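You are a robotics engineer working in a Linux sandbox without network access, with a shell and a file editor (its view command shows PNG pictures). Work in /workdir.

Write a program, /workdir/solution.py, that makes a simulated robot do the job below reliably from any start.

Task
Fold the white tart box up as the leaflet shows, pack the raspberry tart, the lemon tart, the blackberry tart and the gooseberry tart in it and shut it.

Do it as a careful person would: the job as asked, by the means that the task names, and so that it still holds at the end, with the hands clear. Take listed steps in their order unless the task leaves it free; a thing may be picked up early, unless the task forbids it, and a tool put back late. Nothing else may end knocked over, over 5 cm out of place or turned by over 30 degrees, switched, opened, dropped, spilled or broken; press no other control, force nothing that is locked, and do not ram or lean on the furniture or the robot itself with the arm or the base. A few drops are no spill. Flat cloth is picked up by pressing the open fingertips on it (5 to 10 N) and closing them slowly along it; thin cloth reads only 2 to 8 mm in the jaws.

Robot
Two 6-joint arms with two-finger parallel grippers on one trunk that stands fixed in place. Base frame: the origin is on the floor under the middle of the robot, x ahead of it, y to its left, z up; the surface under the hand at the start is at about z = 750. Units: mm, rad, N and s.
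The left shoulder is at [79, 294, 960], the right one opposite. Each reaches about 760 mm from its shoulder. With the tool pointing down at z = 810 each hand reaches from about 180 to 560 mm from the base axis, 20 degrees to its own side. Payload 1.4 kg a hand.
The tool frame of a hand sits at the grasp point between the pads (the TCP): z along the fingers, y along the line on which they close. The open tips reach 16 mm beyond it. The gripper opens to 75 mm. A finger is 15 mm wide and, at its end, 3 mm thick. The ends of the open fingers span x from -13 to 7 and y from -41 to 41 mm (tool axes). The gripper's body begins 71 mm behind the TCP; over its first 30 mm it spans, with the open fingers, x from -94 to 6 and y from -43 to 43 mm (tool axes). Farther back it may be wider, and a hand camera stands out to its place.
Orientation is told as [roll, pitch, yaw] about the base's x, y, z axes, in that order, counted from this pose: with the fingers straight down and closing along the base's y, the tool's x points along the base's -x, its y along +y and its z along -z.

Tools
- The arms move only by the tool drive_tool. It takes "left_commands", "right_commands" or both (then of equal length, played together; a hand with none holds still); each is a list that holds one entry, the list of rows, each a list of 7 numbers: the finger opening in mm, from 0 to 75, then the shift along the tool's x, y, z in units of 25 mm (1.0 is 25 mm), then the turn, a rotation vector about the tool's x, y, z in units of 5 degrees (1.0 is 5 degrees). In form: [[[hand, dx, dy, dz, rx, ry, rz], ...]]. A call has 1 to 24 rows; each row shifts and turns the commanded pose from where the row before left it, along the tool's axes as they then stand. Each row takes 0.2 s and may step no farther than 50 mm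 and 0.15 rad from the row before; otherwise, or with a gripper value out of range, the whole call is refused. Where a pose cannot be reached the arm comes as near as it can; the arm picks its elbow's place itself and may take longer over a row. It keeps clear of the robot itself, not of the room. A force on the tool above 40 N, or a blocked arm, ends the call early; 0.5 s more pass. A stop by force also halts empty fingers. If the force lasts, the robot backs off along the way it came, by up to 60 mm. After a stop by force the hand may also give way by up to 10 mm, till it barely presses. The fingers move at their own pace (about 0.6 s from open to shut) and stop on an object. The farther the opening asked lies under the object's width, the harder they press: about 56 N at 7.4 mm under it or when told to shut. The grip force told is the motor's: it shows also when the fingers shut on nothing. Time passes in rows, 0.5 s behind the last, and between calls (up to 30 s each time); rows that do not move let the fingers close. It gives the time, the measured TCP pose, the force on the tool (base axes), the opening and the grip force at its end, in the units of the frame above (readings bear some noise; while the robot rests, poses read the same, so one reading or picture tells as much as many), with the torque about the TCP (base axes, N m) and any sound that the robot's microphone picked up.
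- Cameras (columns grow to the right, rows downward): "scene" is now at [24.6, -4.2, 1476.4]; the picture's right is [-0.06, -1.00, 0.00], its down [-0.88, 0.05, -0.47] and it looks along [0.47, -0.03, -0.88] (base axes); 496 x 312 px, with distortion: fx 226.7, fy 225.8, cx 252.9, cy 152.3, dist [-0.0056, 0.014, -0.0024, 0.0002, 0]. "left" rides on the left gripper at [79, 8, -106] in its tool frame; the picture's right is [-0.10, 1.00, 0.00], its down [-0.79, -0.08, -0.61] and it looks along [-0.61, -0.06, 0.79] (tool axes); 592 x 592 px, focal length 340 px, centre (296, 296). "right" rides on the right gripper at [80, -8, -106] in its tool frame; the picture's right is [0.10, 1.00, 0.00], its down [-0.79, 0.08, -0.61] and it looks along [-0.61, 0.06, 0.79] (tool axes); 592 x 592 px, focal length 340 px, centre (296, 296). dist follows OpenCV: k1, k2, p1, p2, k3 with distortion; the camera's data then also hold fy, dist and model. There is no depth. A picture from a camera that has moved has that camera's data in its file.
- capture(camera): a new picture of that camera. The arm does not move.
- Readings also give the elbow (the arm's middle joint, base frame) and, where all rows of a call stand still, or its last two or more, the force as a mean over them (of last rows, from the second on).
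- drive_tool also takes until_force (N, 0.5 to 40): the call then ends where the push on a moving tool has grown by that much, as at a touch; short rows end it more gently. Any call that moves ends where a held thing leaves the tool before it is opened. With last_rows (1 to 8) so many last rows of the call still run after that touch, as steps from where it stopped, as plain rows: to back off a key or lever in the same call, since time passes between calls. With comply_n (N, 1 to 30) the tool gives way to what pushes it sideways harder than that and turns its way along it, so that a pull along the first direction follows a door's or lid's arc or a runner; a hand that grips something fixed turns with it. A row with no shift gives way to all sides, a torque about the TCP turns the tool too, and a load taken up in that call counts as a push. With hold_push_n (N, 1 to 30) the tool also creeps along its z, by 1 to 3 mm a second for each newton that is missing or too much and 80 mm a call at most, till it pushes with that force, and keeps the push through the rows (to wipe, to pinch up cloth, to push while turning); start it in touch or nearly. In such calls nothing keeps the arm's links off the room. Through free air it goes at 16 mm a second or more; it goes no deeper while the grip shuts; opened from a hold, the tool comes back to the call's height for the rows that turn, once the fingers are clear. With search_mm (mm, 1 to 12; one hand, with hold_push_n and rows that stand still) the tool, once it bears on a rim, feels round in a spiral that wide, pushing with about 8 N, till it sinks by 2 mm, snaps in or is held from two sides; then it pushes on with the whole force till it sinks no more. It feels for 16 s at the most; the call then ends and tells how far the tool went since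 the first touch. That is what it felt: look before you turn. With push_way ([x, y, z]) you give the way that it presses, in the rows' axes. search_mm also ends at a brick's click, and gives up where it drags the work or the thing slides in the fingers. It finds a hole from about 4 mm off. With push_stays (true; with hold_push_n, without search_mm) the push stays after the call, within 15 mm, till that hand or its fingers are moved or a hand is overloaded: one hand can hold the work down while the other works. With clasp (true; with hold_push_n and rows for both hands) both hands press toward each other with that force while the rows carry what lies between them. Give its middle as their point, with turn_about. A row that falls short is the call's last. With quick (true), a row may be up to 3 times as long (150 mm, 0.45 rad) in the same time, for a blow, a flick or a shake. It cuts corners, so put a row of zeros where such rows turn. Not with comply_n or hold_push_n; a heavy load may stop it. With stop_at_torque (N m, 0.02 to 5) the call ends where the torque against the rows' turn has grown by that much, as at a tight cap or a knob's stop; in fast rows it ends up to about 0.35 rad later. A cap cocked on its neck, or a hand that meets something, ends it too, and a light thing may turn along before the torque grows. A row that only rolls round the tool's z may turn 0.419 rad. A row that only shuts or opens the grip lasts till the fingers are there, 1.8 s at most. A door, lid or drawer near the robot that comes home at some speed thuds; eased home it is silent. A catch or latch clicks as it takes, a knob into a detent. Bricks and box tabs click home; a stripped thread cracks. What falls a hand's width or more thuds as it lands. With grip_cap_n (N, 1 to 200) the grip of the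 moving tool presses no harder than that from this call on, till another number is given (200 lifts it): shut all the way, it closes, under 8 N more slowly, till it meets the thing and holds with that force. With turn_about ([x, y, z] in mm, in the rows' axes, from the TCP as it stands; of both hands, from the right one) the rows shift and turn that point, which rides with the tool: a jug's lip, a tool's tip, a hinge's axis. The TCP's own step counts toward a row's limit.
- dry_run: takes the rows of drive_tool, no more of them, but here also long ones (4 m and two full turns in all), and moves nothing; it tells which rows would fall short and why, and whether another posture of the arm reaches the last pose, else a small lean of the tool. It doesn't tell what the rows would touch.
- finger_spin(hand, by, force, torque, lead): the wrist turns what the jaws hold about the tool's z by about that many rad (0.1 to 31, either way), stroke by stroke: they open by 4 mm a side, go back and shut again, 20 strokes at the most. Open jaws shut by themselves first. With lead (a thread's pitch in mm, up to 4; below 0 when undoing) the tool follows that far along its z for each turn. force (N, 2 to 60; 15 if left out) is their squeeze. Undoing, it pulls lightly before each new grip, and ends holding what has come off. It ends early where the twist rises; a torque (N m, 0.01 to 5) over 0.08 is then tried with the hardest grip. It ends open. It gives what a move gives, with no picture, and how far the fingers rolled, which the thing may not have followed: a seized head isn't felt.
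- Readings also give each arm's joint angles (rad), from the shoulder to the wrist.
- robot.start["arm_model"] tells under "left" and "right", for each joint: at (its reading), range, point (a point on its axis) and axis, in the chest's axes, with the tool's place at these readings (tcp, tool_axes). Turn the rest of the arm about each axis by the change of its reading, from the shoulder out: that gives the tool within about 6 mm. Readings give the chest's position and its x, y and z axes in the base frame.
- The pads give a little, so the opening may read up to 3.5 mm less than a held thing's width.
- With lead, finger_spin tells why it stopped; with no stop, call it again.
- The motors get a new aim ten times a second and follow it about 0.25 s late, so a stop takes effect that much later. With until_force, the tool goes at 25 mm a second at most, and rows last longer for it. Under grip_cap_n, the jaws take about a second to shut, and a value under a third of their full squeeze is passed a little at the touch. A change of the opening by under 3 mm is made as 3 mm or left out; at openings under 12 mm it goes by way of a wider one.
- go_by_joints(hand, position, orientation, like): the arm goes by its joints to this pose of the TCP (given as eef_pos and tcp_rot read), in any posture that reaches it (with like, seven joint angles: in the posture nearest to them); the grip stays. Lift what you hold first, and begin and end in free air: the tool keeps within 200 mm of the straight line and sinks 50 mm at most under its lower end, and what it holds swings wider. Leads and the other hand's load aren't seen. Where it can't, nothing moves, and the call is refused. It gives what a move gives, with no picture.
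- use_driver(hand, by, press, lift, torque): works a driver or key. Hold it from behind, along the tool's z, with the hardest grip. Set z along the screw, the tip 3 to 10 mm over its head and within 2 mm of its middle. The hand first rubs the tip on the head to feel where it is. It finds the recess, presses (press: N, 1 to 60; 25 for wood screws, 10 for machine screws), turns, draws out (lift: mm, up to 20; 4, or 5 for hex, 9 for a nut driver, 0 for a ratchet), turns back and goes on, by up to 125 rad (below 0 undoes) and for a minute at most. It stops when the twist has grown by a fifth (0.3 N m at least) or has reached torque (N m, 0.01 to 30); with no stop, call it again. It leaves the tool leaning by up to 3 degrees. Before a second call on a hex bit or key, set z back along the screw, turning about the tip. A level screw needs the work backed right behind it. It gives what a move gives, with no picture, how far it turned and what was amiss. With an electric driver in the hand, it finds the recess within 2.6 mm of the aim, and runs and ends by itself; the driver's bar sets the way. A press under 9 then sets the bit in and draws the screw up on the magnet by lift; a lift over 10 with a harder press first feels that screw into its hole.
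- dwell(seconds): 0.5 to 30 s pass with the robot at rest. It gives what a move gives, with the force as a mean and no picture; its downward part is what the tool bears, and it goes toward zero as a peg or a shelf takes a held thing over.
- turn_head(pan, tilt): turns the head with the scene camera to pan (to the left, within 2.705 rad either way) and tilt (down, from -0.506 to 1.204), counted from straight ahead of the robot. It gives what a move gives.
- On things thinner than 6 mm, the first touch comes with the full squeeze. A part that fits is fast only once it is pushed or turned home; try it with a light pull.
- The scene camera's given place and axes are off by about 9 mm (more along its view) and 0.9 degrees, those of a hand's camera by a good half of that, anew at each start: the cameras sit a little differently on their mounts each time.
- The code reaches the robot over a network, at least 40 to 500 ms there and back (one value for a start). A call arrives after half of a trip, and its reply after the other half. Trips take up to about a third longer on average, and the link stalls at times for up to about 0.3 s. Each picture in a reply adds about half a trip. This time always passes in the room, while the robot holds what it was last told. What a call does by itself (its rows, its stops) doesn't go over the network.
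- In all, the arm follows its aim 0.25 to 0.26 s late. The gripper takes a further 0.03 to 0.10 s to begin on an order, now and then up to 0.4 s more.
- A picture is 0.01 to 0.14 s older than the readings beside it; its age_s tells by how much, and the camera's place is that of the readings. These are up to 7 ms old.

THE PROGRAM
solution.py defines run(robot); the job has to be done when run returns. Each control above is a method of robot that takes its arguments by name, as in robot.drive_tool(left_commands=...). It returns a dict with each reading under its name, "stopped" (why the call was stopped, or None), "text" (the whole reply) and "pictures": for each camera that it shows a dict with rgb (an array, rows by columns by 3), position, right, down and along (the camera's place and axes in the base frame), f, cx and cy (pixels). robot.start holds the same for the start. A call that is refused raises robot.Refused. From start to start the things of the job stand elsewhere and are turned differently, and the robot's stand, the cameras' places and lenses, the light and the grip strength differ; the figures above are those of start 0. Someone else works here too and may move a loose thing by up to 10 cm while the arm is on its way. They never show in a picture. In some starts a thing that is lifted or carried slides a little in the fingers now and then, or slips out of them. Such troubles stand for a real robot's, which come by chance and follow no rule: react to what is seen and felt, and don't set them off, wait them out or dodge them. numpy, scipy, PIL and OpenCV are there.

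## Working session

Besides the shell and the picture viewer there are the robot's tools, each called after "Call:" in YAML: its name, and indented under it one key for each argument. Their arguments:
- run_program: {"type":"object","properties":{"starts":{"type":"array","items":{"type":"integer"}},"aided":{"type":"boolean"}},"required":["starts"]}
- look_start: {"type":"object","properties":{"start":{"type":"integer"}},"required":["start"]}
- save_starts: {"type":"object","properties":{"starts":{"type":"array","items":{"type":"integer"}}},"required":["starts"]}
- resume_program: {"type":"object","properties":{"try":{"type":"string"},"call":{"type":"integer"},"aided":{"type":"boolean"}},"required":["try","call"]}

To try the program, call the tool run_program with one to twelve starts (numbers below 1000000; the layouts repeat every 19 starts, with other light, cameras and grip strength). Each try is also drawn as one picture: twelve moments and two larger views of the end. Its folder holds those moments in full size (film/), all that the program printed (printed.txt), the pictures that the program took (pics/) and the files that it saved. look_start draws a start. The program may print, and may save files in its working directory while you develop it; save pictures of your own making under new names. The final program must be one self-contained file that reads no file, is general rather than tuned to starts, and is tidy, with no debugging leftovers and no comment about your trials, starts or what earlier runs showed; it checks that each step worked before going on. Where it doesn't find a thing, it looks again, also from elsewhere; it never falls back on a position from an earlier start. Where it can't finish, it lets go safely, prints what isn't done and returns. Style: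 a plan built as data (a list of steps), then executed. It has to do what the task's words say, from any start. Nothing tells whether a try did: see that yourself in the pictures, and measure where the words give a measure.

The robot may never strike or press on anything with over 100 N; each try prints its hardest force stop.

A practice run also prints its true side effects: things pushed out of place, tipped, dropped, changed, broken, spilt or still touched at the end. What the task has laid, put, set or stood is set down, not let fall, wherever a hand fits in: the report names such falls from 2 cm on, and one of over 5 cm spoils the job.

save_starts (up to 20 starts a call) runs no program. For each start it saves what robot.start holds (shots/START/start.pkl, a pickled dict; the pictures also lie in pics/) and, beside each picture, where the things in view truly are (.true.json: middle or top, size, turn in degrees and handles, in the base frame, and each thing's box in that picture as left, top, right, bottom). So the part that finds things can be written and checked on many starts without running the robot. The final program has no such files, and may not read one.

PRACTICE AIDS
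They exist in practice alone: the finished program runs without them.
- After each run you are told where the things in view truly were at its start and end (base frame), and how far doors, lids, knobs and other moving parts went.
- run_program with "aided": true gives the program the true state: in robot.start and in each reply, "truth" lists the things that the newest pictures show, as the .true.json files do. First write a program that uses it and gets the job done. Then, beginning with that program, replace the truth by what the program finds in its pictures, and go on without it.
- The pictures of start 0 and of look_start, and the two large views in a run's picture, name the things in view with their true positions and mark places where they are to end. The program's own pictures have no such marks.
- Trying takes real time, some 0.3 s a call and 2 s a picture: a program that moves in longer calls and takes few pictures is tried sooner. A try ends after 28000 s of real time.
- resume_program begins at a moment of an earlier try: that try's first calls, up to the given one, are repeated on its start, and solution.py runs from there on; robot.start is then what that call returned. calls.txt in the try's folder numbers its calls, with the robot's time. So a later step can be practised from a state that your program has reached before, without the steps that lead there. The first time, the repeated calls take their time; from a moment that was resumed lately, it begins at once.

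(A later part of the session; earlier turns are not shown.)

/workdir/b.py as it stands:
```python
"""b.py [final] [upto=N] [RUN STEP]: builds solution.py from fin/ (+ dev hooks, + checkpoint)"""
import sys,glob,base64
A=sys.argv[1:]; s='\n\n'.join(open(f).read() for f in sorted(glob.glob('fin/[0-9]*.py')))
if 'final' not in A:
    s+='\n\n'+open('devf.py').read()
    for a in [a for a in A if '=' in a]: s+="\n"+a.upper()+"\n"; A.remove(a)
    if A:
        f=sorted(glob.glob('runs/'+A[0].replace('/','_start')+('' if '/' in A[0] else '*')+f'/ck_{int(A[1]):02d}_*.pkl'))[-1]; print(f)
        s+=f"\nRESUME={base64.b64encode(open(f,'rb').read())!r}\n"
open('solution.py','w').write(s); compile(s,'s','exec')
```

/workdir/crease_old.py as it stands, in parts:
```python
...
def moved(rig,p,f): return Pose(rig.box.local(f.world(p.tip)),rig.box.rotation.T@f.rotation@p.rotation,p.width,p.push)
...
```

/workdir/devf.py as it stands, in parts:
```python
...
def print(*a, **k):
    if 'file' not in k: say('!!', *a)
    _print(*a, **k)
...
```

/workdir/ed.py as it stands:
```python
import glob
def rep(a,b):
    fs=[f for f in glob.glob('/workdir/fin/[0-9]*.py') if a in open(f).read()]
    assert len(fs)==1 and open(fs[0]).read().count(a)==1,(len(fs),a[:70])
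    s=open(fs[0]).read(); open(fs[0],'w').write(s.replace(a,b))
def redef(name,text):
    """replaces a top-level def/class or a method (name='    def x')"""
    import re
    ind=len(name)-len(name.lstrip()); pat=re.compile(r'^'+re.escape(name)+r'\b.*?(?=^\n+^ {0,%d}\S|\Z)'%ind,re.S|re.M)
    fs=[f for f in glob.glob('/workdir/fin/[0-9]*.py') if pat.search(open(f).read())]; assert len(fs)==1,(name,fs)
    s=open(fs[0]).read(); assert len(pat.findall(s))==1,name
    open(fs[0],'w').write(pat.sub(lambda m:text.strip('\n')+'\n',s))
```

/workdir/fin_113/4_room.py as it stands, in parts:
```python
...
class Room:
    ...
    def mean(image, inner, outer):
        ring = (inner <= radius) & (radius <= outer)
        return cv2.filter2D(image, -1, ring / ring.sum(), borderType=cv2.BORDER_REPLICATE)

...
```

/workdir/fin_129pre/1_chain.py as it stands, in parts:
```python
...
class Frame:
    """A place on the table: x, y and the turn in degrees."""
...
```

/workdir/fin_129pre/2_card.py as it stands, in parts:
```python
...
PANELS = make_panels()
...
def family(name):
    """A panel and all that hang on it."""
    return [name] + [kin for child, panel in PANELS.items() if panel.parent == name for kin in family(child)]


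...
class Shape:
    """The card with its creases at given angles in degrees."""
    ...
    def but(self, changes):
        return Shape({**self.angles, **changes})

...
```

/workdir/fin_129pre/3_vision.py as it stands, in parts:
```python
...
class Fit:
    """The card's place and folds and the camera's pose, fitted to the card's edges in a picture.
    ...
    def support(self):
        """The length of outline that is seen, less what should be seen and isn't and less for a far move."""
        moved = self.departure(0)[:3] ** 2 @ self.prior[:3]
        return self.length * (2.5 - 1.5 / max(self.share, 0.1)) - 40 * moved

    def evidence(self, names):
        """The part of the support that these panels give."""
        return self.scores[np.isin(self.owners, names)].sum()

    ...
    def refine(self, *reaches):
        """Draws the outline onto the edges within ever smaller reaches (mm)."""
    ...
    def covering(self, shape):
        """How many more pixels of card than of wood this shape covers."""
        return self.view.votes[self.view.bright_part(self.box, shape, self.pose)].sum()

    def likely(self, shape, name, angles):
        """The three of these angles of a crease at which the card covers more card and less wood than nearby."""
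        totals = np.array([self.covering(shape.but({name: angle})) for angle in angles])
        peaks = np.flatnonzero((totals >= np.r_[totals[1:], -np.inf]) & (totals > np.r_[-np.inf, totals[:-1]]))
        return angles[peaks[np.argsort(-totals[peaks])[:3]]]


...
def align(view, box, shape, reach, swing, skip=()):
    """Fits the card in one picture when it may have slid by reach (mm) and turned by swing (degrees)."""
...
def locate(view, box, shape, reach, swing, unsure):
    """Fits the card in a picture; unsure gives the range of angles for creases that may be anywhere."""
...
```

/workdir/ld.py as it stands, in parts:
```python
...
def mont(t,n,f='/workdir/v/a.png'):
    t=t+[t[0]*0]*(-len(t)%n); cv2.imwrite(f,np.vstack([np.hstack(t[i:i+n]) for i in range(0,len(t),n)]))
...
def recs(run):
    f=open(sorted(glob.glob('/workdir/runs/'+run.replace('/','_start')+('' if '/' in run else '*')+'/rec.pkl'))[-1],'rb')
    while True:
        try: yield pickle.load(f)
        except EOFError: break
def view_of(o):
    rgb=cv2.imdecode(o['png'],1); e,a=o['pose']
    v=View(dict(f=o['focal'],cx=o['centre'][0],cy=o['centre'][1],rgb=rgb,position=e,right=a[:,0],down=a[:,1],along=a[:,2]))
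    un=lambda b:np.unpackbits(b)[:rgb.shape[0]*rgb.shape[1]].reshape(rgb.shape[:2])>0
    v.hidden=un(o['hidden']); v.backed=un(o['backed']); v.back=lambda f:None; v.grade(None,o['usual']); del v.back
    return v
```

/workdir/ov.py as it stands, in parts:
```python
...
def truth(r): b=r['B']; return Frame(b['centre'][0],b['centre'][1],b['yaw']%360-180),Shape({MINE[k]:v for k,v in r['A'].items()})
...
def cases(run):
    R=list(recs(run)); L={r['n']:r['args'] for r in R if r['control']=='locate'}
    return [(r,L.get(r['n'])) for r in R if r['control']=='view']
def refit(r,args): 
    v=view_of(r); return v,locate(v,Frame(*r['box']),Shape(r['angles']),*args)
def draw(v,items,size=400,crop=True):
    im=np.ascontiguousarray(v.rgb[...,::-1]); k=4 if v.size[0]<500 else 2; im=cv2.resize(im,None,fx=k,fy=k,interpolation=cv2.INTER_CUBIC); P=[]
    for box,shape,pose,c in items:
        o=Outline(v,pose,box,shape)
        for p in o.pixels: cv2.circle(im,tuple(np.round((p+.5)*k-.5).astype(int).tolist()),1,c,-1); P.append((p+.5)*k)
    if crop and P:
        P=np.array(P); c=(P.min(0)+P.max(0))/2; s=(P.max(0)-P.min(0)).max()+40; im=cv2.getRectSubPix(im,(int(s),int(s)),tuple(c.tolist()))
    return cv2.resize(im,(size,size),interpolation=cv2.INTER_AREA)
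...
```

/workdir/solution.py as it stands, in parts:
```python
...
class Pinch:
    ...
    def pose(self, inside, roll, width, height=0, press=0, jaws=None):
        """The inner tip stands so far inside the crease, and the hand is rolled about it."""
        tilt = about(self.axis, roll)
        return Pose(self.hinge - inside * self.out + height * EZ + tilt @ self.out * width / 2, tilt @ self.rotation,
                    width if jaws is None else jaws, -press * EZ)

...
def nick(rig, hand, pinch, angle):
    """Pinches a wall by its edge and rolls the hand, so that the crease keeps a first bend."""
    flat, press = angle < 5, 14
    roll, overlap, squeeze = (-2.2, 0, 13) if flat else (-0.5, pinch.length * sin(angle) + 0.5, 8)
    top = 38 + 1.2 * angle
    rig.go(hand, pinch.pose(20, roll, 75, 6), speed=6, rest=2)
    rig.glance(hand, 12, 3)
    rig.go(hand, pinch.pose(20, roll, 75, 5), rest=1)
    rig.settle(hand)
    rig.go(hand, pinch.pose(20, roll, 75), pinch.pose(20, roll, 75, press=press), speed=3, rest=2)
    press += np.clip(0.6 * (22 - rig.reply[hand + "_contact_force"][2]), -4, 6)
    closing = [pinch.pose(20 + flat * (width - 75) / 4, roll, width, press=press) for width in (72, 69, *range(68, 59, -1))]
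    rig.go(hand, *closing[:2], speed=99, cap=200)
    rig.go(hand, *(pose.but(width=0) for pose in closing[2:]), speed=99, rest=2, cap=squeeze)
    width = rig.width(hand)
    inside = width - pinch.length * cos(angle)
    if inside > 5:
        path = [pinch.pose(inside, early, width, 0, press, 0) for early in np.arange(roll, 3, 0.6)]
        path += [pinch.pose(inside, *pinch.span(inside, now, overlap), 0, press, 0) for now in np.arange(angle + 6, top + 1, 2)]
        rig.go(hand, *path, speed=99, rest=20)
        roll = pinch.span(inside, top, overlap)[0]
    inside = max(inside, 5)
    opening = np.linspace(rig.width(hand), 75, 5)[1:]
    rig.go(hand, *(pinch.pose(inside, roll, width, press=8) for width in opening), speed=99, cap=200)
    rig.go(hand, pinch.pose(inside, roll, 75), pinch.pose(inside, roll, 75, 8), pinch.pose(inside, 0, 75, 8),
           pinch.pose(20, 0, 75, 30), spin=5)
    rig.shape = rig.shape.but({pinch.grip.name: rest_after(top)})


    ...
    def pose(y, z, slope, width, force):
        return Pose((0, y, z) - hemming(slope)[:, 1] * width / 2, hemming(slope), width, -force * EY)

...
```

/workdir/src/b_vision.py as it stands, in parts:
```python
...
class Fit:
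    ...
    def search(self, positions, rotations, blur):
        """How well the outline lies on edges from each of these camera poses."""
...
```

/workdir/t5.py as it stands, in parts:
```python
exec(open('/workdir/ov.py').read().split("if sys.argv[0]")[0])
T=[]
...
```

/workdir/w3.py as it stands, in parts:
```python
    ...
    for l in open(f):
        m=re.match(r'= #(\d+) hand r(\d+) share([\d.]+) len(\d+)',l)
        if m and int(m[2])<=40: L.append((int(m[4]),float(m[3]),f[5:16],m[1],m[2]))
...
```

```bash
cd /workdir; cat t_why.py | head -30; cat fin/3_vision.py | sed -n '1,/^def locate/p'
```

```text
from ld import *
def parts(rig,place,o):
    arm=rig.arms[o.hand]
    tips=np.array([p.tip for p in o.poses]); R=place.rotation@np.array([p.rotation for p in o.poses])
    pos=place.world(tips)-R@TIP; q=arm.chain.postures(pos,R)-arm.errors[:6]
    bulk=np.tile(BULK,(len(tips),1,1)); bulk[...,-6:,1]+=np.multiply.outer([p.width for p in o.poses],[-0.5,0.5]*3)
    true,read=placed(bulk,pos,R),placed(bulk,*arm.chain.forward(q)[:2])
    return 2*np.degrees(arm.chain.room(q)),rig.room.gap(true)-15,body_gap(read)-BODY_MARGIN,q
def zx(p): return f"z{np.round(p.rotation[:,2]*100).astype(int)} x{np.round(p.rotation[:,0]*100).astype(int)}"
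if __name__=='__main__':
    rig=rig_of(sys.argv[1],int(sys.argv[2])); D=lid_demands(rig)[int(sys.argv[3])]; print(rig.shape['back wall'],rig.shape['lid'],np.degrees(rig.arms['right'].chain.limits).T)
    for pl in sys.argv[4:]:
        p=Frame(*eval(pl)); w=rig.worth([p],D)[0]; print(pl)
        for i in np.argsort(-w)[:3]:
            a,b,c,q=parts(rig,p,D[i]); print(' ',round(w[i]),zx(D[i].poses[1]),'\n    J',a.round(),'R',b.round(),'B',c.round(),'q',np.degrees(q[a.argmin()]).round())
# ---------------------------------------------------------------- seeing


def project(points, pose, focal, centre):
    local = (points - pose[0]) @ pose[1]
    return local[..., :2] / np.maximum(local[..., 2:], 1e-3) * focal + centre


class View:
    """A picture without distortion, its camera's pose and how unsure that is (rad, mm)."""

    def __init__(self, picture):
        self.focal = float(picture["f"])
        self.centre = np.array([picture["cx"], picture["cy"]], float)
        self.rgb = np.ascontiguousarray(picture["rgb"])
        if "dist" in picture:
            lens = np.array([[self.focal, 0, self.centre[0]], [0, picture["fy"], self.centre[1]], [0, 0, 1]])
            plain = np.array([[self.focal, 0, self.centre[0]], [0, self.focal, self.centre[1]], [0, 0, 1]])
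            self.rgb = cv2.undistort(self.rgb, lens, np.array(picture["dist"], float), None, plain)
        axes = np.array([picture["right"], picture["down"], picture["along"]]).T
        self.pose, self.spread = (np.array(picture["position"], float), orthonormal(axes)), np.repeat([0.02, 5.0], 3)
        self.size = np.array(self.rgb.shape[1::-1])
        light = np.log(cv2.GaussianBlur(self.rgb.astype(np.float32), (0, 0), 0.7) + 10)
        # Green and blue against red: these tell the card from the wood also in shadows.
        self.tint = light[..., 1:] - light[..., :1]
        bright = light.max(2)
        self.dark = cv2.dilate((bright < np.percentile(bright, 75) - 1.0).astype(np.uint8), np.ones((3, 3), np.uint8)) > 0
        self.hidden, self.backed = np.zeros(self.rgb.shape[:2], bool), np.ones(self.rgb.shape[:2], bool)
        self.tone, self.wood, self.white = None, np.array([-0.22, -0.6]), np.array([-0.08, -0.2])

    def project(self, points, pose=None):
        return project(points, pose or self.pose, self.focal, self.centre)

    def at(self, image, pixels):
        """An image's values at these pixels, or at the nearest ones in it."""
        columns, rows = np.moveaxis(np.clip(pixels + 0.5, 0, self.size - 1).astype(int), -1, 0)
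        return image[rows, columns]

    def shows(self, points, pose=None, border=4):
        """Whether points lie in the picture and not behind the robot."""
        pixels = self.project(points, pose)
        return ((pixels > border) & (pixels < self.size - 1 - border)).all(-1) & ~self.at(self.hidden, pixels)

    def hide(self, balls):
        """Marks what these balls cover."""
        mask, depths = self.hidden.astype(np.uint8), (balls[:, :3] - self.pose[0]) @ self.pose[1][:, 2]
        for pixel, depth, radius in zip(self.project(balls[:, :3]), depths, balls[:, 3]):
            if depth > radius + 5:
                stretch = np.hypot(1, np.linalg.norm(pixel - self.centre) / self.focal)
                if stretch < 3:
                    size = int(self.focal * radius * stretch / np.sqrt(depth ** 2 - radius ** 2)) + 1
                    cv2.circle(mask, (int(pixel[0]), int(pixel[1])), size, 1, -1)
        self.hidden = mask > 0

    def back(self, is_wood):
        """Finds the pixels with bare table behind them."""
        pixels = np.stack(np.meshgrid(*(np.arange(3.5, count, 8) for count in self.size)), -1)
        rays = np.dstack([(pixels - self.centre) / self.focal, np.ones(pixels.shape[:2])]) @ self.pose[1].T
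        wood = is_wood(self.pose[0] + rays * (TABLE - self.pose[0][2]) / np.minimum(rays[..., 2:], -1e-3))
        self.backed = cv2.resize(wood.astype(np.uint8), tuple(self.size), interpolation=cv2.INTER_NEAREST) > 0

    def grade(self, is_wood, usual=None):
        """Sets the tone: 0 for wood, 1 for card. Where one of them hardly shows, the camera's usual tints serve."""
        self.back(is_wood)
        tints = self.tint[self.backed & ~self.hidden & ~self.dark & (self.tint[..., 1] > -1.1)]
        if len(tints) > 500:
            level = np.percentile(tints[:, 1], [8, 97]).mean()
            self.wood, self.white = (np.median(tints[side * (tints[:, 1] - level) >= 0], 0) for side in (-1, 1))
        if usual is not None and (len(tints) <= 500 or np.abs([self.wood, self.white] - usual).max() > 0.12):
            self.wood, self.white = usual
        self.tone = (self.tint[..., 1] - self.wood[1]) / max(self.white[1] - self.wood[1], 0.15)

    @cached_property
    def votes(self):
        """For each pixel, from -1 to 1, how much it speaks for card standing before the table."""
        votes = np.clip((self.tone - 0.45) * 5, -1, 1) * ~(self.hidden | self.dark)
        return np.where(self.backed, votes, np.minimum(votes, 0))

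    def bright_part(self, box, shape, pose=None):
        """The pixels that are sure to look like card."""
        shaded = shape.shaded(box.local((pose or self.pose)[0]))
        return self.silhouette(box, shape, pose) & ~self.silhouette(box, shape, pose, shaded)

    def silhouette(self, box, shape, pose=None, names=PANELS):
        """The pixels that the card covers."""
        position, rotation = pose or self.pose
        mask = np.zeros(self.hidden.shape, np.uint8)
        for faces in shape.solids(names):
            corners = [corner for face in faces for corner in in_front(box.world(face), position, rotation[:, 2])]
            if len(corners) > 2:
                pixels = np.round(self.project(np.array(corners), pose) * 4).astype(np.int32)
                cv2.fillConvexPoly(mask, cv2.convexHull(pixels), 1, shift=2)
        return mask > 0


def in_front(polygon, position, along):
    """The part of a polygon that lies before a camera."""
    depth = (polygon - position) @ along - 15
    kept = []
    for i in range(len(polygon)):
        if depth[i - 1] * depth[i] < 0:
            kept.append(polygon[i] + (polygon[i - 1] - polygon[i]) * depth[i] / (depth[i] - depth[i - 1]))
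        if depth[i] >= 0:
            kept.append(polygon[i])
    return kept


class Outline:
    """Those edge samples of the card that a camera sees against the background or against a shaded face."""

    def __init__(self, view, pose, box, shape, skip=()):
        points, out, normals = shape.edges()

        def pixels_of(shift):
            return view.project(box.world(points + shift), pose)

        pixels = pixels_of(0)
        tangent = pixels_of(np.cross(out, normals)) - pixels
        length = np.linalg.norm(tangent, axis=1) + 1e-9
        across = np.c_[-tangent[:, 1], tangent[:, 0]] / length[:, None]
        across *= np.sign(((pixels_of(out) - pixels) * across).sum(1))[:, None]
        points = points + normals * np.sign(((pixels_of(normals) - pixels) * across).sum(1))[:, None] * CARD / 2
        pixels, shaded = pixels_of(0), shape.shaded(box.local(pose[0]))
        covered, shade = view.silhouette(box, shape, pose), view.silhouette(box, shape, pose, shaded)

        def all_in(mask, *offsets):
            return np.all([view.at(mask, pixels + offset * across) for offset in offsets], 0)

        depth = (box.world(points) - pose[0]) @ pose[1][:, 2]
        seen = view.shows(box.world(points), pose, 8) & (depth > 30) & ~np.isin(OWNERS, list(skip))
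        rim = np.isin(OWNERS, shaded) & all_in(covered & ~shade, 2, 4) & all_in(shade, -2)
        seen &= rim | all_in(~covered & ~view.dark, 2, 4)
        backed, doubtful = (rim | all_in(view.backed, 3))[seen], all_in(shade, -2)[seen]
        across[rim] *= -1
        self.points, self.pixels, self.across, self.owners = points[seen], pixels[seen], across[seen], OWNERS[seen]
        self.scale, self.sure = view.focal / depth[seen], backed & ~doubtful
        self.weight = np.minimum(length[seen], 1.0) * np.where(backed, 1.0, 0.3) * np.where(doubtful, 0.6, 1.0)

    def nearest_steps(self, view, reach):
        """The strongest step from card to wood within reach (pixels) of each sample, and a weight for it."""
        offsets = np.arange(-reach - 1.5, reach + 1.51, 0.25)
        line = self.pixels[:, None] + self.across[:, None] * offsets[None, :, None]
        profile = np.maximum(map_coordinates(view.tone, [line[..., 1], line[..., 0]], order=1, mode="nearest"), -0.15)
        steps = profile[:, :-12] - profile[:, 12:]
        best, height = steps.argmax(1), steps.max(1)
        inner = profile[np.arange(len(best)), best]
        weight = np.clip(height / 0.45, 0, 1) * (height > 0.12) * (inner > 0.25) * (best > 0) * (best < steps.shape[1] - 1)
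        return self.pixels + self.across * offsets[6:-6][best][:, None], weight


class Fit:
    """The card's place and folds and the camera's pose, fitted to the card's edges in a picture.

    slack tells how unsure the place is (mm, mm, degrees), loose how unsure the named creases are (degrees).
    """

    def __init__(self, view, box, shape, slack, loose=(), skip=()):
        self.view, self.pose, self.box, self.shape = view, view.pose, box, shape
        self.loose, self.skip = dict(loose), skip
        self.first = np.r_[box.values, [shape[name] for name in self.loose]]
        self.prior = np.r_[slack, list(self.loose.values()), view.spread] ** -2.0
        self.covariance, self.share, self.length = np.diag(1 / self.prior), 0.0, 0.0
        self.owners, self.scores = OWNERS[:0], np.zeros(0)

    def support(self):
        """The length of outline that is seen, less what should be seen and isn't and less for a far move."""
        moved = self.departure(0)[:3] ** 2 @ self.prior[:3]
        return self.length * (2.5 - 1.5 / max(self.share, 0.1)) - 40 * moved

    def evidence(self, names):
        """The part of the support that these panels give."""
        return self.scores[np.isin(self.owners, names)].sum()

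    def departure(self, change):
        """How far all unknowns have come from their first guesses."""
        own = np.r_[self.box.values, np.array([self.shape[name] for name in self.loose]) + change] - self.first
        return np.r_[own, rotvec(self.pose[1] @ self.view.pose[1].T), self.pose[0] - self.view.pose[0]]

    def motions(self, outline):
        """How each loose crease moves each sample."""
        motions = np.zeros(outline.points.shape + (len(self.loose),))
        for k, name in enumerate(self.loose):
            motions[..., k] = self.shape.motion(name, outline.points, outline.owners)
        return motions

    def misses(self, outline, found, motions, change):
        """How far the samples lie from the steps found for them, and how the unknowns move them."""
        (position, rotation), across = self.pose, outline.across
        points = self.box.world(outline.points + motions @ change)
        local = (points - position) @ rotation
        pull = np.c_[across, -(across * local[:, :2]).sum(1) / local[:, 2]] / local[:, 2:] @ rotation.T
        pull *= self.view.focal
        jac = np.c_[pull[:, :2], np.radians(np.cross(points - self.box.origin, pull)[:, 2]),
                    np.einsum("ni,nik->nk", pull @ self.box.rotation, motions),
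                    np.cross(pull, points - position), -pull]
        return ((self.view.project(points, self.pose) - found) * across).sum(1), jac

    def refine(self, *reaches):
        """Draws the outline onto the edges within ever smaller reaches (mm)."""
        for reach in reaches:
            outline = Outline(self.view, self.pose, self.box, self.shape, self.skip)
            if len(outline.points) < 10:
                self.share = self.length = 0.0
                break
            pixels = max(2.5, round(reach * np.median(outline.scale)))
            found, weight = outline.nearest_steps(self.view, pixels)
            motions, change = self.motions(outline), np.zeros(len(self.loose))
            for _ in range(3):
                miss, jac = self.misses(outline, found, motions, change)
                trust = weight * outline.weight / (4 + 4 * (miss / max(pixels / 4, 0.8, outline.scale.mean() * 0.7)) ** 2)
                self.covariance = np.linalg.inv(np.diag(self.prior) + jac.T @ (jac * trust[:, None]))
                step = -self.covariance @ (self.prior * self.departure(change) + jac.T @ (trust * miss))
                self.box, change = Frame(*(self.box.values + step[:3])), change + step[3:-6]
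                self.pose = self.pose[0] + step[-3:], turn(step[-6:-3]) @ self.pose[1]
            hits = (np.abs(miss) < 1.0 + outline.scale) & (weight > 0)
            self.length, self.share = 4.0 * hits.sum(), hits.sum() / max((hits | outline.sure).sum(), 20)
            self.owners, self.scores = outline.owners, np.where(hits, 4.0, -6.0 * outline.sure)
            self.shape = self.shape.but({name: self.shape[name] + more for name, more in zip(self.loose, change)})
        return self

    def foresee(self):
        """How unsure the place (mm) and creases (degrees) would stay after this picture, and the outline's length."""
        outline = Outline(self.view, self.pose, self.box, self.shape)
        jac = self.misses(outline, outline.pixels, self.motions(outline), np.zeros(len(self.loose)))[1]
        weight = outline.weight * (outline.weight > 0.3)
        information = np.diag(self.prior) + jac.T @ (jac * weight[:, None]) / 16
        return np.sqrt(np.diag(np.linalg.inv(information))[:-6]), 4 * weight.sum()

    def covering(self, shape):
        """How many more pixels of card than of wood this shape covers."""
        return self.view.votes[self.view.bright_part(self.box, shape, self.pose)].sum()

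    def likely(self, shape, name, angles):
        """The three of these angles of a crease at which the card covers more card and less wood than nearby."""
        totals = np.array([self.covering(shape.but({name: angle})) for angle in angles])
        peaks = np.flatnonzero((totals >= np.r_[totals[1:], -np.inf]) & (totals > np.r_[-np.inf, totals[:-1]]))
        return angles[peaks[np.argsort(-totals[peaks])[:3]]]


def spread_of(reach, step):
    return np.arange(-round(reach / step), round(reach / step) + 1) * step


def align(view, box, shape, reach, swing, skip=()):
    """Fits the card in one picture when it may have slid by reach (mm) and turned by swing (degrees)."""
    slack, outline = [reach, reach, swing], Outline(view, view.pose, box, shape, skip)
    if len(outline.points) < 10:
        return Fit(view, box, shape, slack, skip=skip)
    scale = np.percentile(outline.scale, 75)
    step = max(min(reach / 8, 14), 2 / scale)
    some = slice(None, None, len(outline.points) // 100 + 1)
    outward = np.c_[outline.across, np.zeros(len(outline.across))] @ view.pose[1].T @ box.rotation
    outward *= (0.8 * step * scale / outline.scale)[:, None]
    pairs = np.array([outline.points - outward, outline.points + outward])[:, some]
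    pivot = np.average(outline.points, 0, outline.scale ** 2) * [1, 1, 0]
    smooth = cv2.GaussianBlur(np.clip(view.tone, 0.2, 0.7), (0, 0), 0.4 * step * scale)
    smooth[view.hidden] = smooth[[0, -1]] = smooth[:, [0, -1]] = np.nan
    shifts = np.array([(x, y, 0) for x, y in product(spread_of(reach, step), repeat=2)])
    places, scores = [], []
    for yaw in box.values[2] + spread_of(swing, step / 2.8):
        origins = box.world(pivot) + shifts - about(EZ, yaw) @ pivot
        inner, outer = view.at(smooth, view.project((pairs @ about(EZ, yaw).T)[:, None] + origins[:, None]))
        scores.append(np.nan_to_num(inner - outer) @ outline.weight[some])
        places.append(np.c_[origins[:, :2], np.full(len(origins), yaw)])
    places, scores = np.concatenate(places), np.concatenate(scores)
    fits = [Fit(view, box, shape, slack, skip=skip).refine(8, 5, 3, 2, 2)]
    while len(fits) < 5 and not (len(fits) > 1 and reach < 50 and fits[-1].share > 0.85):
        best = places[scores.argmax()]
        scores[np.linalg.norm((places - best) * [1, 1, 2.8], axis=1) < 2.5 * step] = -np.inf
        fits.append(Fit(view, box, shape, slack, skip=skip))
        fits[-1].box = Frame(*best)
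        fits[-1].refine(2 * step, 1.2 * step, 0.7 * step, 2, 2)
    return max(fits, key=Fit.support)


def locate(view, box, shape, reach, swing, unsure):
```

```bash
cd /workdir; cat ov.py; cat t_reg.py
```

```text
"""ov.py RUN n,n,.. [size]: recorded views with the true card (green) and the refitted one (red)"""
exec(open('/workdir/rm.py').read().split("if __name__")[0])
MINE = {'NS': 'near side', 'FS': 'far side', 'NFe': 'near front ear', 'FFe': 'far front ear', 'NBe': 'near back ear', 'FBe': 'far back ear', 'FW': 'front wall', 'WT': 'wall top', 'IW': 'inner wall', 'BW': 'back wall', 'LID': 'lid', 'NW': 'near wing', 'FWg': 'far wing', 'FL': 'flap'}
def truth(r): b=r['B']; return Frame(b['centre'][0],b['centre'][1],b['yaw']%360-180),Shape({MINE[k]:v for k,v in r['A'].items()})
def recs(run):
    f=open(sorted(glob.glob('/workdir/runs/'+run.replace('/','_start')+('' if '/' in run else '*')+'/rec.pkl'))[-1],'rb')
    while True:
        try: yield pickle.load(f)
        except EOFError: break
def cases(run):
    R=list(recs(run)); L={r['n']:r['args'] for r in R if r['control']=='locate'}
    return [(r,L.get(r['n'])) for r in R if r['control']=='view']
def refit(r,args): 
    v=view_of(r); return v,locate(v,Frame(*r['box']),Shape(r['angles']),*args)
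def draw(v,items,size=400,crop=True):
    im=np.ascontiguousarray(v.rgb[...,::-1]); k=4 if v.size[0]<500 else 2; im=cv2.resize(im,None,fx=k,fy=k,interpolation=cv2.INTER_CUBIC); P=[]
    for box,shape,pose,c in items:
        o=Outline(v,pose,box,shape)
        for p in o.pixels: cv2.circle(im,tuple(np.round((p+.5)*k-.5).astype(int).tolist()),1,c,-1); P.append((p+.5)*k)
    if crop and P:
        P=np.array(P); c=(P.min(0)+P.max(0))/2; s=(P.max(0)-P.min(0)).max()+40; im=cv2.getRectSubPix(im,(int(s),int(s)),tuple(c.tolist()))
    return cv2.resize(im,(size,size),interpolation=cv2.INTER_AREA)
if sys.argv[0].endswith('ov.py'):
    ns=[int(x) for x in sys.argv[2].split(',')]; T=[]; size=int(sys.argv[3]) if len(sys.argv)>3 else 450
    for r,args in cases(sys.argv[1]):
        if r['n'] in ns:
            v=view_of(r); it=[(*truth(r),v.pose,(0,160,0))] if r['B'] else []
            try: f=refit(r,args)[1]; it.append((f.box,f.shape,f.pose,(0,0,255)))
            except Exception as e: print(r['n'],repr(e)); it.append((Frame(*r['box']),Shape(r['angles']),v.pose,(255,0,0)))
            T.append(draw(v,it,size,'full' not in sys.argv))
    mont(T,min(len(T),3 if len(T)!=4 else 2))
from ld import *
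import re as _re
SH={'NS':'near side','FS':'far side','NFe':'near front ear','FFe':'far front ear','NBe':'near back ear','FBe':'far back ear','FW':'front wall','WT':'wall top','IW':'inner wall','BW':'back wall','LID':'lid','NW':'near wing','FWg':'far wing','FL':'flap'}
INV={v:k for k,v in SH.items()}
for run in sys.argv[1:]:
    log=open('/workdir/runs/'+run.replace('/','_start')+'/log.txt').read(); last=None; cnt=0
    for r in recs(run):
        if r['control']=='view': last=r
        if r['control']=='locate' and r['args'][2] and last['n']==r['n']:
            o=last; v=view_of(o); box=Frame(*o['box']); shape=Shape(o['angles']); a=r['args']
            if o['camera']=='scene': v.spread=np.repeat([0.004,1.5],3)
            m=_re.search(rf"^= #{r['n']} .*",log,_re.M); cnt+=1
            try: f=locate(v,box,shape,*a)
            except Trouble: f=None
            if not m or not f:
                if bool(m)!=bool(f): print(run,r['n'],'old',bool(m),'new',bool(f),flush=True)
                continue
            for k in a[2]:
                old,t=map(float,_re.search(rf" {INV[k]}=(-?\d+)/(-?\d+)",m[0]).groups())
                if abs(old-f.shape[k])>4 or abs(f.shape[k]-t)>12: print(run,r['n'],o['camera'],k,'prior',round(shape[k]),'old',old,'new',round(f.shape[k]),'true',t,flush=True)
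    print(run,cnt,'done',flush=True)
```

```bash
cd /workdir; python3 b.py tries=99; cat > mv.py <<'E'
"""mv.py size cols RUN/START:n ...: overlays from several runs"""
import sys; A=sys.argv[1:]; sys.argv=['x']
exec(open('/workdir/ov.py').read())
T=[]
for a in A[2:]:
    run,n=a.split(':')
    for r,args in cases(run):
        if r['n']==int(n):
            v=view_of(r); it=[(*truth(r),v.pose,(0,160,0))] if r['B'] else []
            try: f=refit(r,args)[1]; it.append((f.box,f.shape,f.pose,(0,0,255))); print(a,'share',round(f.share,2),f.length,{k:round(f.shape[k]) for k in args[2]})
            except Exception as e: print(a,repr(e)); it.append((Frame(*r['box']),Shape(r['angles']),v.pose,(255,0,0)))
            T.append(draw(v,it,int(A[0]),False))
mont(T,int(A[1])); print('ok')
E
python3 mv.py 420 3 128/66:372 128/68:394 128/71:402 128/70:127 128/70:136 128/70:226
```

```text
128/66:372 Trouble('the box is not where it should be')
128/68:394 Trouble('the box is not where it should be')
128/71:402 Trouble('the box is not where it should be')
128/70:127 share 0.77 964.0 {'near side': 52}
128/70:136 share 0.8 996.0 {'near side': 51}
128/70:226 Trouble('the box is not where it should be')
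ok
```

View /workdir/v/a.png

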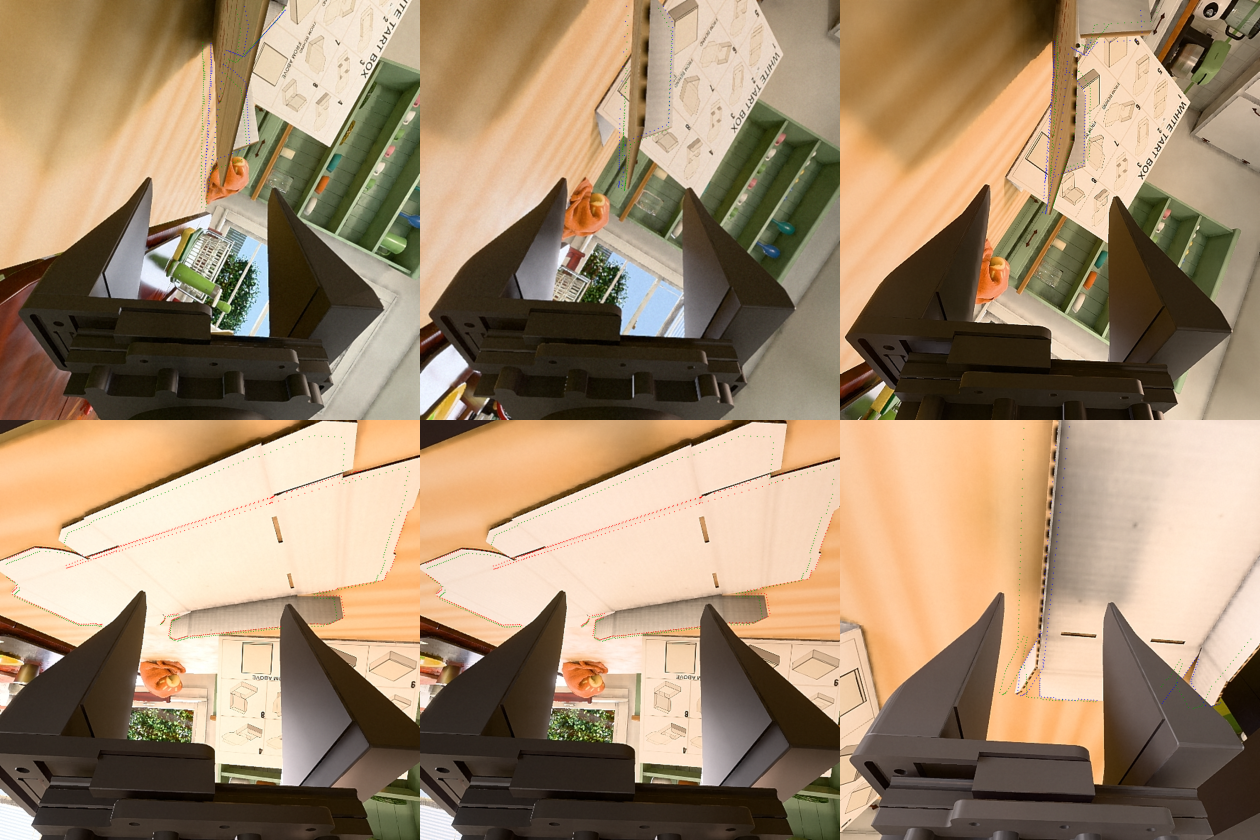

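```bash
cd /workdir; ./N 128/70 112 127 | cut -c1-150; cat > t_dbg.py <<'E'
import sys; A=sys.argv[1:]; sys.argv=['x']
exec(open('/workdir/ov.py').read())
run,n=A[0].split(':')
for r,args in cases(run):
    if r['n']==int(n):
        v=view_of(r); box=Frame(*r['box']); shape=Shape(r['angles']); reach,swing,unsure=args; name=list(unsure)[0]
        print(args,shape[name],v.wood,v.white)
        loose={k:2.5 for k,p in PANELS.items() if p.parent and (shape[k] or shape[p.parent])}|dict.fromkeys(unsure,8.0)
        rough=max((align(v,box,shape,reach,swing,s) for s in [(),family(name)]),key=Fit.support)
        print('likely',rough.likely(shape,name,np.arange(0,65,4.)))
        for a in (0,4,8,16,30,40,52):
            f=Fit(v,box,shape.but({name:a}),[reach,reach,swing],loose); f.box,f.pose=rough.box,rough.pose; f.refine(7,5,3,2,2)
            print(a,round(f.shape[name]),'share',round(f.share,2),'len',f.length,'sup',round(f.support()),'ev',f.evidence(family(name)),'cover',round(f.covering(f.shape)))
E
python3 t_dbg.py 128/70:127; python3 t_dbg.py 128/70:136
```

```text
#112 r g[-104,0,33] e[-1,-1,0] w75 G0 F[3,4,-1] B[396,-94,7] FBe-20 FFe-20 FS89
= #113 hand r25 share0.97 len336 moved[-4,7,0] err[-14,6,1] cam[0,0,0]
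#114 r g[-104,0,8] e[1,-1,0] w75 G0 F[0,-1,2]
= #115 hand r12 share1.00 len256 moved[-1,3,0] err[-15,9,1] cam[0,-1,0]
#116 r g[-104,0,7] e[2,0,0] w75 G0 F[0,0,0]
#117 r g[-104,0,7] e[-1,-2,-1] w75 G0 F[3,3,-2]
#118 r g[-104,0,7] e[0,0,-1] w75 G0 F[-1,-2,0]
#119 r g[-104,0,2] e[-1,0,1] w74 G0 F[-1,-2,25]
#120 r g[-102,0,2] e[-1,0,2] w69 G4 F[-4,-1,22] B[394,-94,7]
#121 r g[-100,0,2] e[-3,0,2] w64 G12 F[-1,3,21] B[394,-94,8]
#123 r g[-98,0,18] e[15,6,-13] w0 G41 F[-3,-3,6] B[389,-93,8] NS5
#124 r g[-104,0,21] e[-6,5,2] w74 G0 F[2,3,12] B[392,-94,8]
#125 r g[-104,0,33] e[0,3,-2] w74 G0 F[0,1,-2]
#126 r g[-137,54,134] e[-1,1,-1] w74 G0 F[2,2,-2]
= #127 hand r45 share0.77 len964 moved[2,-4,1] err[-9,5,0] cam[0,0,-5] NS=52/5
* best_place [383,-89,8]->[375,-165,-20] hint(360, -215, -20) worth[19] space15
(45, 12, {'near side': (0, 64)}) 16.64 [-0.3 -0.6] [-0.1 -0.2]
likely [4.]
0 5 share 0.76 len 836.0 sup 445 ev 128.0 cover 102196
4 5 share 0.76 len 856.0 sup 459 ev 122.0 cover 102221
8 6 share 0.73 len 820.0 sup 375 ev 122.0 cover 102200
16 7 share 0.73 len 808.0 sup 369 ev 120.0 cover 102131
30 27 share 0.53 len 688.0 sup -213 ev -414.0 cover 91534
40 42 share 0.54 len 688.0 sup -183 ev -422.0 cover 80785
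52 51 share 0.78 len 916.0 sup 520 ev 156.0 cover 71184
(20, 6, {'near side': (0, 102)}) 9.250485400842773 [-0.3 -0.6] [-0.1 -0.2]
likely [8.]
0 5 share 0.77 len 864.0 sup 477 ev 116.0 cover 100929
4 6 share 0.76 len 868.0 sup 464 ev 124.0 cover 100929
8 6 share 0.76 len 868.0 sup 464 ev 118.0 cover 100917
16 6 share 0.78 len 884.0 sup 516 ev 114.0 cover 100970
30 26 share 0.55 len 720.0 sup -163 ev -414.0 cover 90558
40 40 share 0.58 len 732.0 sup -68 ev -396.0 cover 80605
52 51 share 0.8 len 992.0 sup 623 ev 144.0 cover 69762
```

```bash
cd /workdir; cp solution.py sol_old.py; python3 - <<'E'
from ed import *
rep('''        offsets = np.arange(-reach - 1.5, reach + 1.51, 0.25)''','''        offsets = np.arange(-reach - 1.5, reach + 4.01, 0.25)''')
rep('''        steps = profile[:, :-12] - profile[:, 12:]
        best, height = steps.argmax(1), steps.max(1)
        inner = profile[np.arange(len(best)), best]
        weight = np.clip(height / 0.45, 0, 1) * (height > 0.12) * (inner > 0.25) * (best > 0) * (best < steps.shape[1] - 1)
        return self.pixels + self.across * offsets[6:-6][best][:, None], weight''','''        steps = profile[:, :-22] - profile[:, 12:-10]
        best, height = steps.argmax(1), steps.max(1)
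        inner, beyond = (profile[np.arange(len(best)), best + more] for more in (0, 22))
        true = (height > 0.12) & (inner > 0.25) & (inner - beyond > 0.06) & (best > 0) & (best < steps.shape[1] - 1)
        return self.pixels + self.across * offsets[best + 6][:, None], np.clip(height / 0.45, 0, 1) * true''')
rep('''pinch.pose(inside, roll, width, press=8) for''','''pinch.pose(inside, roll, width, press=5) for''')
E
python3 b.py tries=99; python3 t_dbg.py 128/70:127; python3 t_dbg.py 128/70:136; cat rm.py | head -20; cat ld.py
```

```text
(45, 12, {'near side': (0, 64)}) 16.64 [-0.3 -0.6] [-0.1 -0.2]
likely [4.]
0 5 share 0.75 len 828.0 sup 419 ev 132.0 cover 102192
4 5 share 0.75 len 840.0 sup 419 ev 122.0 cover 102229
8 6 share 0.73 len 808.0 sup 351 ev 118.0 cover 102209
16 7 share 0.72 len 800.0 sup 331 ev 124.0 cover 102138
30 27 share 0.52 len 676.0 sup -249 ev -424.0 cover 91234
40 40 share 0.54 len 676.0 sup -201 ev -414.0 cover 81704
52 54 share 0.72 len 684.0 sup 275 ev 8.0 cover 69589
(20, 6, {'near side': (0, 102)}) 9.250485400842773 [-0.3 -0.6] [-0.1 -0.2]
likely [8.]
0 5 share 0.72 len 804.0 sup 322 ev 116.0 cover 100950
4 6 share 0.71 len 812.0 sup 324 ev 124.0 cover 100914
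8 6 share 0.71 len 812.0 sup 324 ev 114.0 cover 100883
16 6 share 0.73 len 796.0 sup 350 ev 120.0 cover 100926
30 26 share 0.52 len 680.0 sup -263 ev -414.0 cover 90706
40 40 share 0.54 len 680.0 sup -198 ev -390.0 cover 80583
52 52 share 0.67 len 692.0 sup 180 ev -18.0 cover 69961
"""rm.py RUN.. : last scene view + room map of the newest checkpoint"""
exec(open('/workdir/ld.py').read())
import io,zlib,builtins
builtins.DEVG={'_CLS':{k:v for k,v in globals().items() if isinstance(v,type)}}
class U(pickle.Unpickler):
    def persistent_load(s,p): return None
def ck(run,step='*'): return U(io.BytesIO(zlib.decompress(open(sorted(glob.glob(f'/workdir/runs/{run}*/ck_{step}_*.pkl'))[-1],'rb').read()))).load()[0]
def recs(run):
    f=open(sorted(glob.glob(f'/workdir/runs/{run}*/rec.pkl'))[-1],'rb'); o=[]
    while True:
        try: o.append(pickle.load(f))
        except EOFError: return o
def view_of(r):
    v=View(dict(f=r['focal'],cx=r['centre'][0],cy=r['centre'][1],rgb=cv2.imdecode(r['png'],1),position=r['pose'][0],right=r['pose'][1][:,0],down=r['pose'][1][:,1],along=r['pose'][1][:,2]))
    n=v.hidden.size; v.hidden=np.unpackbits(r['hidden'])[:n].reshape(v.hidden.shape)>0; b=np.unpackbits(r['backed'])[:n].reshape(v.hidden.shape)>0
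    v.back=lambda f:None; v.backed=b; v.grade(None,r['usual']); return v
def room_pic(room,box=None,shape=None):
    m=np.zeros(room.bare.shape+(3,),np.uint8); m[room.depth>0]=(60,110,160); m[room.bare]=(90,160,220)
    for chart,top in room.obstacles: m[chart==0]=(0,0,255) if top>800 else (0,200,0)
    if box is not None: m[room.cells(box.world(shape.edges()[0]))]=255
import glob,pickle,json,time,sys
for f in sorted(glob.glob('/workdir/fin/[0-9]*.py')): exec(compile(open(f).read(),f,'exec'))
np.set_printoptions(linewidth=200,suppress=True,precision=1)
def start_of(s): return pickle.load(open(f'/workdir/shots/{s}/start.pkl','rb'))
def truth_of(s): return {t['name']:t for cam in ('right','left','scene') for t in json.load(open(f'/workdir/shots/{s}/pics/000_{cam}.true.json'))['things']}
def mont(t,n,f='/workdir/v/a.png'):
    t=t+[t[0]*0]*(-len(t)%n); cv2.imwrite(f,np.vstack([np.hstack(t[i:i+n]) for i in range(0,len(t),n)]))
def rig_of(run,step):
    import zlib,io,builtins
    g=globals(); g['_CLS']={k:v for k,v in g.items() if isinstance(v,type)}; builtins.DEVG=g
    class U(pickle.Unpickler):
        def persistent_load(s,pid): return None
    r=U(io.BytesIO(zlib.decompress(open(sorted(glob.glob('/workdir/runs/'+run.replace('/','_start')+('' if '/' in run else '*')+f'/ck_{step:02d}_*.pkl'))[-1],'rb').read()))).load()[0]
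    r.__dict__.setdefault('locked',HEMMED if r.clicks>=2 else {}); r.sheet is None or r.sort_things(); return r
def recs(run):
    f=open(sorted(glob.glob('/workdir/runs/'+run.replace('/','_start')+('' if '/' in run else '*')+'/rec.pkl'))[-1],'rb')
    while True:
        try: yield pickle.load(f)
        except EOFError: break
def view_of(o):
    rgb=cv2.imdecode(o['png'],1); e,a=o['pose']
    v=View(dict(f=o['focal'],cx=o['centre'][0],cy=o['centre'][1],rgb=rgb,position=e,right=a[:,0],down=a[:,1],along=a[:,2]))
    un=lambda b:np.unpackbits(b)[:rgb.shape[0]*rgb.shape[1]].reshape(rgb.shape[:2])>0
    v.hidden=un(o['hidden']); v.backed=un(o['backed']); v.back=lambda f:None; v.grade(None,o['usual']); del v.back
    return v
```

```bash
cd /workdir; cat > t_reg2.py <<'E'
"""t_reg2.py RUN/START..: refit every recorded locate with the present code; compare with the log"""
from ld import *
import re as _re
SH={'NS':'near side','FS':'far side','NFe':'near front ear','FFe':'far front ear','NBe':'near back ear','FBe':'far back ear','FW':'front wall','WT':'wall top','IW':'inner wall','BW':'back wall','LID':'lid','NW':'near wing','FWg':'far wing','FL':'flap'}
INV={v:k for k,v in SH.items()}
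for run in sys.argv[1:]:
    log=open('/workdir/runs/'+run.replace('/','_start')+'/log.txt').read(); last=None; D=[]
    for r in recs(run):
        if r['control']=='view': last=r
        if r['control']=='locate' and last['n']==r['n'] and last['step']>1:
            o=last; v=view_of(o); box=Frame(*o['box']); shape=Shape(o['angles']); a=r['args']
            if o['camera']=='scene': v.spread=np.repeat([0.004,1.5],3)
            m=_re.search(rf"^= #{r['n']} .*",log,_re.M)
            try: f=locate(v,box,shape,*a)
            except Trouble: f=None
            if not m or not f:
                if bool(m)!=bool(f): print(run,r['n'],'step',o['step'],'old',m and m[0][:60],'new',f and (round(f.share,2),f.length),flush=True)
                continue
            share=float(_re.search(r'share([\d.]+)',m[0])[1]); moved=eval(_re.search(r'moved(\[.*?\])',m[0])[1]); D.append((share,f.share))
            d=f.box.values-box.values-moved
            if np.abs(d).max()>4: print(run,r['n'],'step',o['step'],o['camera'],'shift',d.round(),round(f.share,2),m[0][8:75],flush=True)
            for k in a[2]:
                old,t=map(float,_re.search(rf" {INV[k]}=(-?\d+)/(-?\d+)",m[0]).groups())
                if abs(old-f.shape[k])>4 or abs(f.shape[k]-t)>12: print(run,r['n'],o['camera'],k,'prior',round(shape[k]),'old',old,'new',round(f.shape[k]),'true',t,flush=True)
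    D=np.array(D); print(run,len(D),'done; share mean',D.mean(0).round(2).tolist(),'p10',np.percentile(D,10,axis=0).round(2).tolist(),flush=True)
E
export OMP_NUM_THREADS=1; (timeout 560 python3 t_reg2.py 128/57 128/58 128/60 128/61 128/62 128/63 > r1.txt 2>&1 &); timeout 560 python3 t_reg2.py 128/66 128/68 128/70 128/71 128/73 128/74 > r2.txt 2>&1; sleep 5; cat r1.txt r2.txt
```

```text
128/57 372 step 13 right shift [ 3.  5. -0.] 0.89 and r25 share0.89 len440 moved[-24,-13,2] err[-27,-22,0] cam[1,1,-1
128/57 432 step 17 scene shift [ 6. -1.  0.] 0.83 cene r140 share0.86 len1388 moved[-5,4,1] err[-14,-3,-1] cam[0,0,0]
128/57 72 done; share mean [0.93, 0.92] p10 [0.84, 0.84]
128/58 602 step 19 left shift [ -1. -14.   1.] 0.89 and r45 share0.94 len904 moved[-3,5,-2] err[14,15,1] cam[0,0,-5]
128/58 93 done; share mean [0.95, 0.96] p10 [0.89, 0.89]
128/60 267 scene front wall prior 90 old 91.0 new 91 true 52.0
128/60 267 scene wall top prior 81 old 84.0 new 81 true 33.0
128/60 267 scene inner wall prior 99 old 102.0 new 105 true 71.0
128/60 269 right wall top prior 84 old 76.0 new 76 true 33.0
128/60 269 right inner wall prior 102 old 102.0 new 102 true 71.0
128/60 299 scene front wall prior 90 old 91.0 new 91 true 52.0
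128/60 299 scene wall top prior 81 old 87.0 new 87 true 33.0
128/60 299 scene inner wall prior 99 old 100.0 new 100 true 72.0
128/60 301 right front wall prior 91 old 85.0 new 85 true 52.0
128/60 301 right wall top prior 87 old 87.0 new 87 true 33.0
128/60 301 right inner wall prior 100 old 101.0 new 101 true 72.0
128/60 315 scene front wall prior 85 old 91.0 new 91 true 50.0
128/60 315 scene wall top prior 87 old 86.0 new 86 true 33.0
128/60 315 scene inner wall prior 101 old 100.0 new 100 true 72.0
128/60 317 right front wall prior 91 old 85.0 new 85 true 50.0
128/60 317 right wall top prior 86 old 87.0 new 87 true 33.0
128/60 317 right inner wall prior 100 old 101.0 new 101 true 72.0
128/60 331 scene front wall prior 85 old 90.0 new 90 true 49.0
128/60 331 scene wall top prior 87 old 85.0 new 88 true 33.0
128/60 331 scene inner wall prior 101 old 101.0 new 98 true 72.0
128/60 369 scene front wall prior 90 old 35.0 new 35 true 13.0
128/60 369 scene wall top prior 81 old 81.0 new 81 true 27.0
128/60 369 scene inner wall prior 99 old 101.0 new 101 true 60.0
128/60 371 right front wall prior 35 old 3.0 new 9 true 13.0
128/60 371 right wall top prior 81 old 82.0 new 80 true 27.0
128/60 371 right inner wall prior 101 old 11.0 new 100 true 60.0
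128/60 43 done; share mean [0.93, 0.92] p10 [0.85, 0.84]
128/61 374 step 11 right shift [-10.  -9.   0.] 0.96 and r25 share0.95 len232 moved[4,2,-1] err[-3,2,0] cam[0,0,4]
128/61 80 done; share mean [0.96, 0.96] p10 [0.9, 0.9]
128/62 314 step 8 right shift [16.  2. -1.] 0.99 and r25 share1.00 len796 moved[-21,4,3] err[-35,1,2] cam[1,0,2]
128/62 360 step 11 right shift [-22.  -7.  -1.] 1.0 and r25 share0.95 len252 moved[16,2,-1] err[3,-11,-2] cam[-1,0,5]
128/62 410 step 13 right shift [ 5.  3. -1.] 0.96 and r25 share0.96 len268 moved[-8,-3,2] err[-25,-16,1] cam[0,0,1]
128/62 73 done; share mean [0.97, 0.97] p10 [0.93, 0.93]
128/63 267 step 8 right shift [ 0. 18. -0.] 0.98 and r45 share0.96 len976 moved[6,-11,0] err[0,-12,0] cam[0,0,5]
128/66 285 step 8 right shift [-4. -2. -1.] 0.96 and r25 share0.94 len256 moved[8,4,-2] err[19,20,0] cam[0,0,0]
128/66 372 step 13 old None new (np.float64(1.0), np.float64(152.0))
128/66 71 done; share mean [0.95, 0.95] p10 [0.86, 0.87]
128/68 280 step 8 right shift [-5. 19. -0.] 0.98 and r45 share0.97 len872 moved[12,-21,0] err[0,-13,-1] cam[0,0,8] B
128/68 394 step 13 old None new (np.float64(1.0), np.float64(172.0))
128/68 402 step 13 right shift [-8. -6.  0.] 0.89 and r25 share0.88 len624 moved[2,0,0] err[-3,2,0] cam[0,0,0]
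128/68 77 done; share mean [0.95, 0.94] p10 [0.89, 0.89]
128/70 127 right near side prior 17 old 52.0 new 5 true 5.0
128/70 136 right near side prior 9 old 51.0 new 6 true 5.0
128/70 145 right near side prior 9 old 51.0 new 6 true 5.0
128/70 194 right near side prior 50 old 45.0 new 52 true 43.0
128/70 388 step 9 right shift [  8. -13.   0.] 0.87 and r25 share0.83 len452 moved[-5,12,-1] err[-20,12,-1] cam[0,0,4]
128/70 477 step 13 right shift [-3. -5. -0.] 0.98 and r25 share0.98 len484 moved[-20,-13,1] err[-30,-15,1] cam[1,1,2]
128/70 88 done; share mean [0.95, 0.94] p10 [0.84, 0.86]
128/71 288 step 7 old = #288 hand r25 share0.69 len124 moved[-2,0,-2] err[6,-6,-2] new None
128/71 312 step 8 right shift [ 7. -1.  1.] 1.0 and r25 share0.97 len288 moved[2,6,-2] err[8,1,-3] cam[0,0,-1]
128/71 75 done; share mean [0.95, 0.95] p10 [0.89, 0.88]
128/73 286 step 8 right shift [ 7. -1.  0.] 1.0 and r25 share0.97 len376 moved[1,4,-1] err[0,10,-2] cam[0,0,0]
128/73 295 right near wing prior 67 old 72.0 new 64 true 67.0
128/73 330 step 11 right shift [-17.   4.  -0.] 0.91 and r25 share0.91 len320 moved[12,-8,0] err[15,-8,0] cam[0,0,5]
128/73 387 step 13 right shift [12. 16.  2.] 1.0 and r25 share0.95 len384 moved[-11,1,1] err[-11,3,1] cam[0,0,-1]
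128/73 480 step 17 scene shift [-2.  1.  5.] 0.85 cene r140 share0.83 len1632 moved[-1,-4,-1] err[-3,-1,0] cam[0,0,1]
128/73 75 done; share mean [0.96, 0.95] p10 [0.9, 0.9]
128/74 36 done; share mean [0.97, 0.97] p10 [0.91, 0.91]
```

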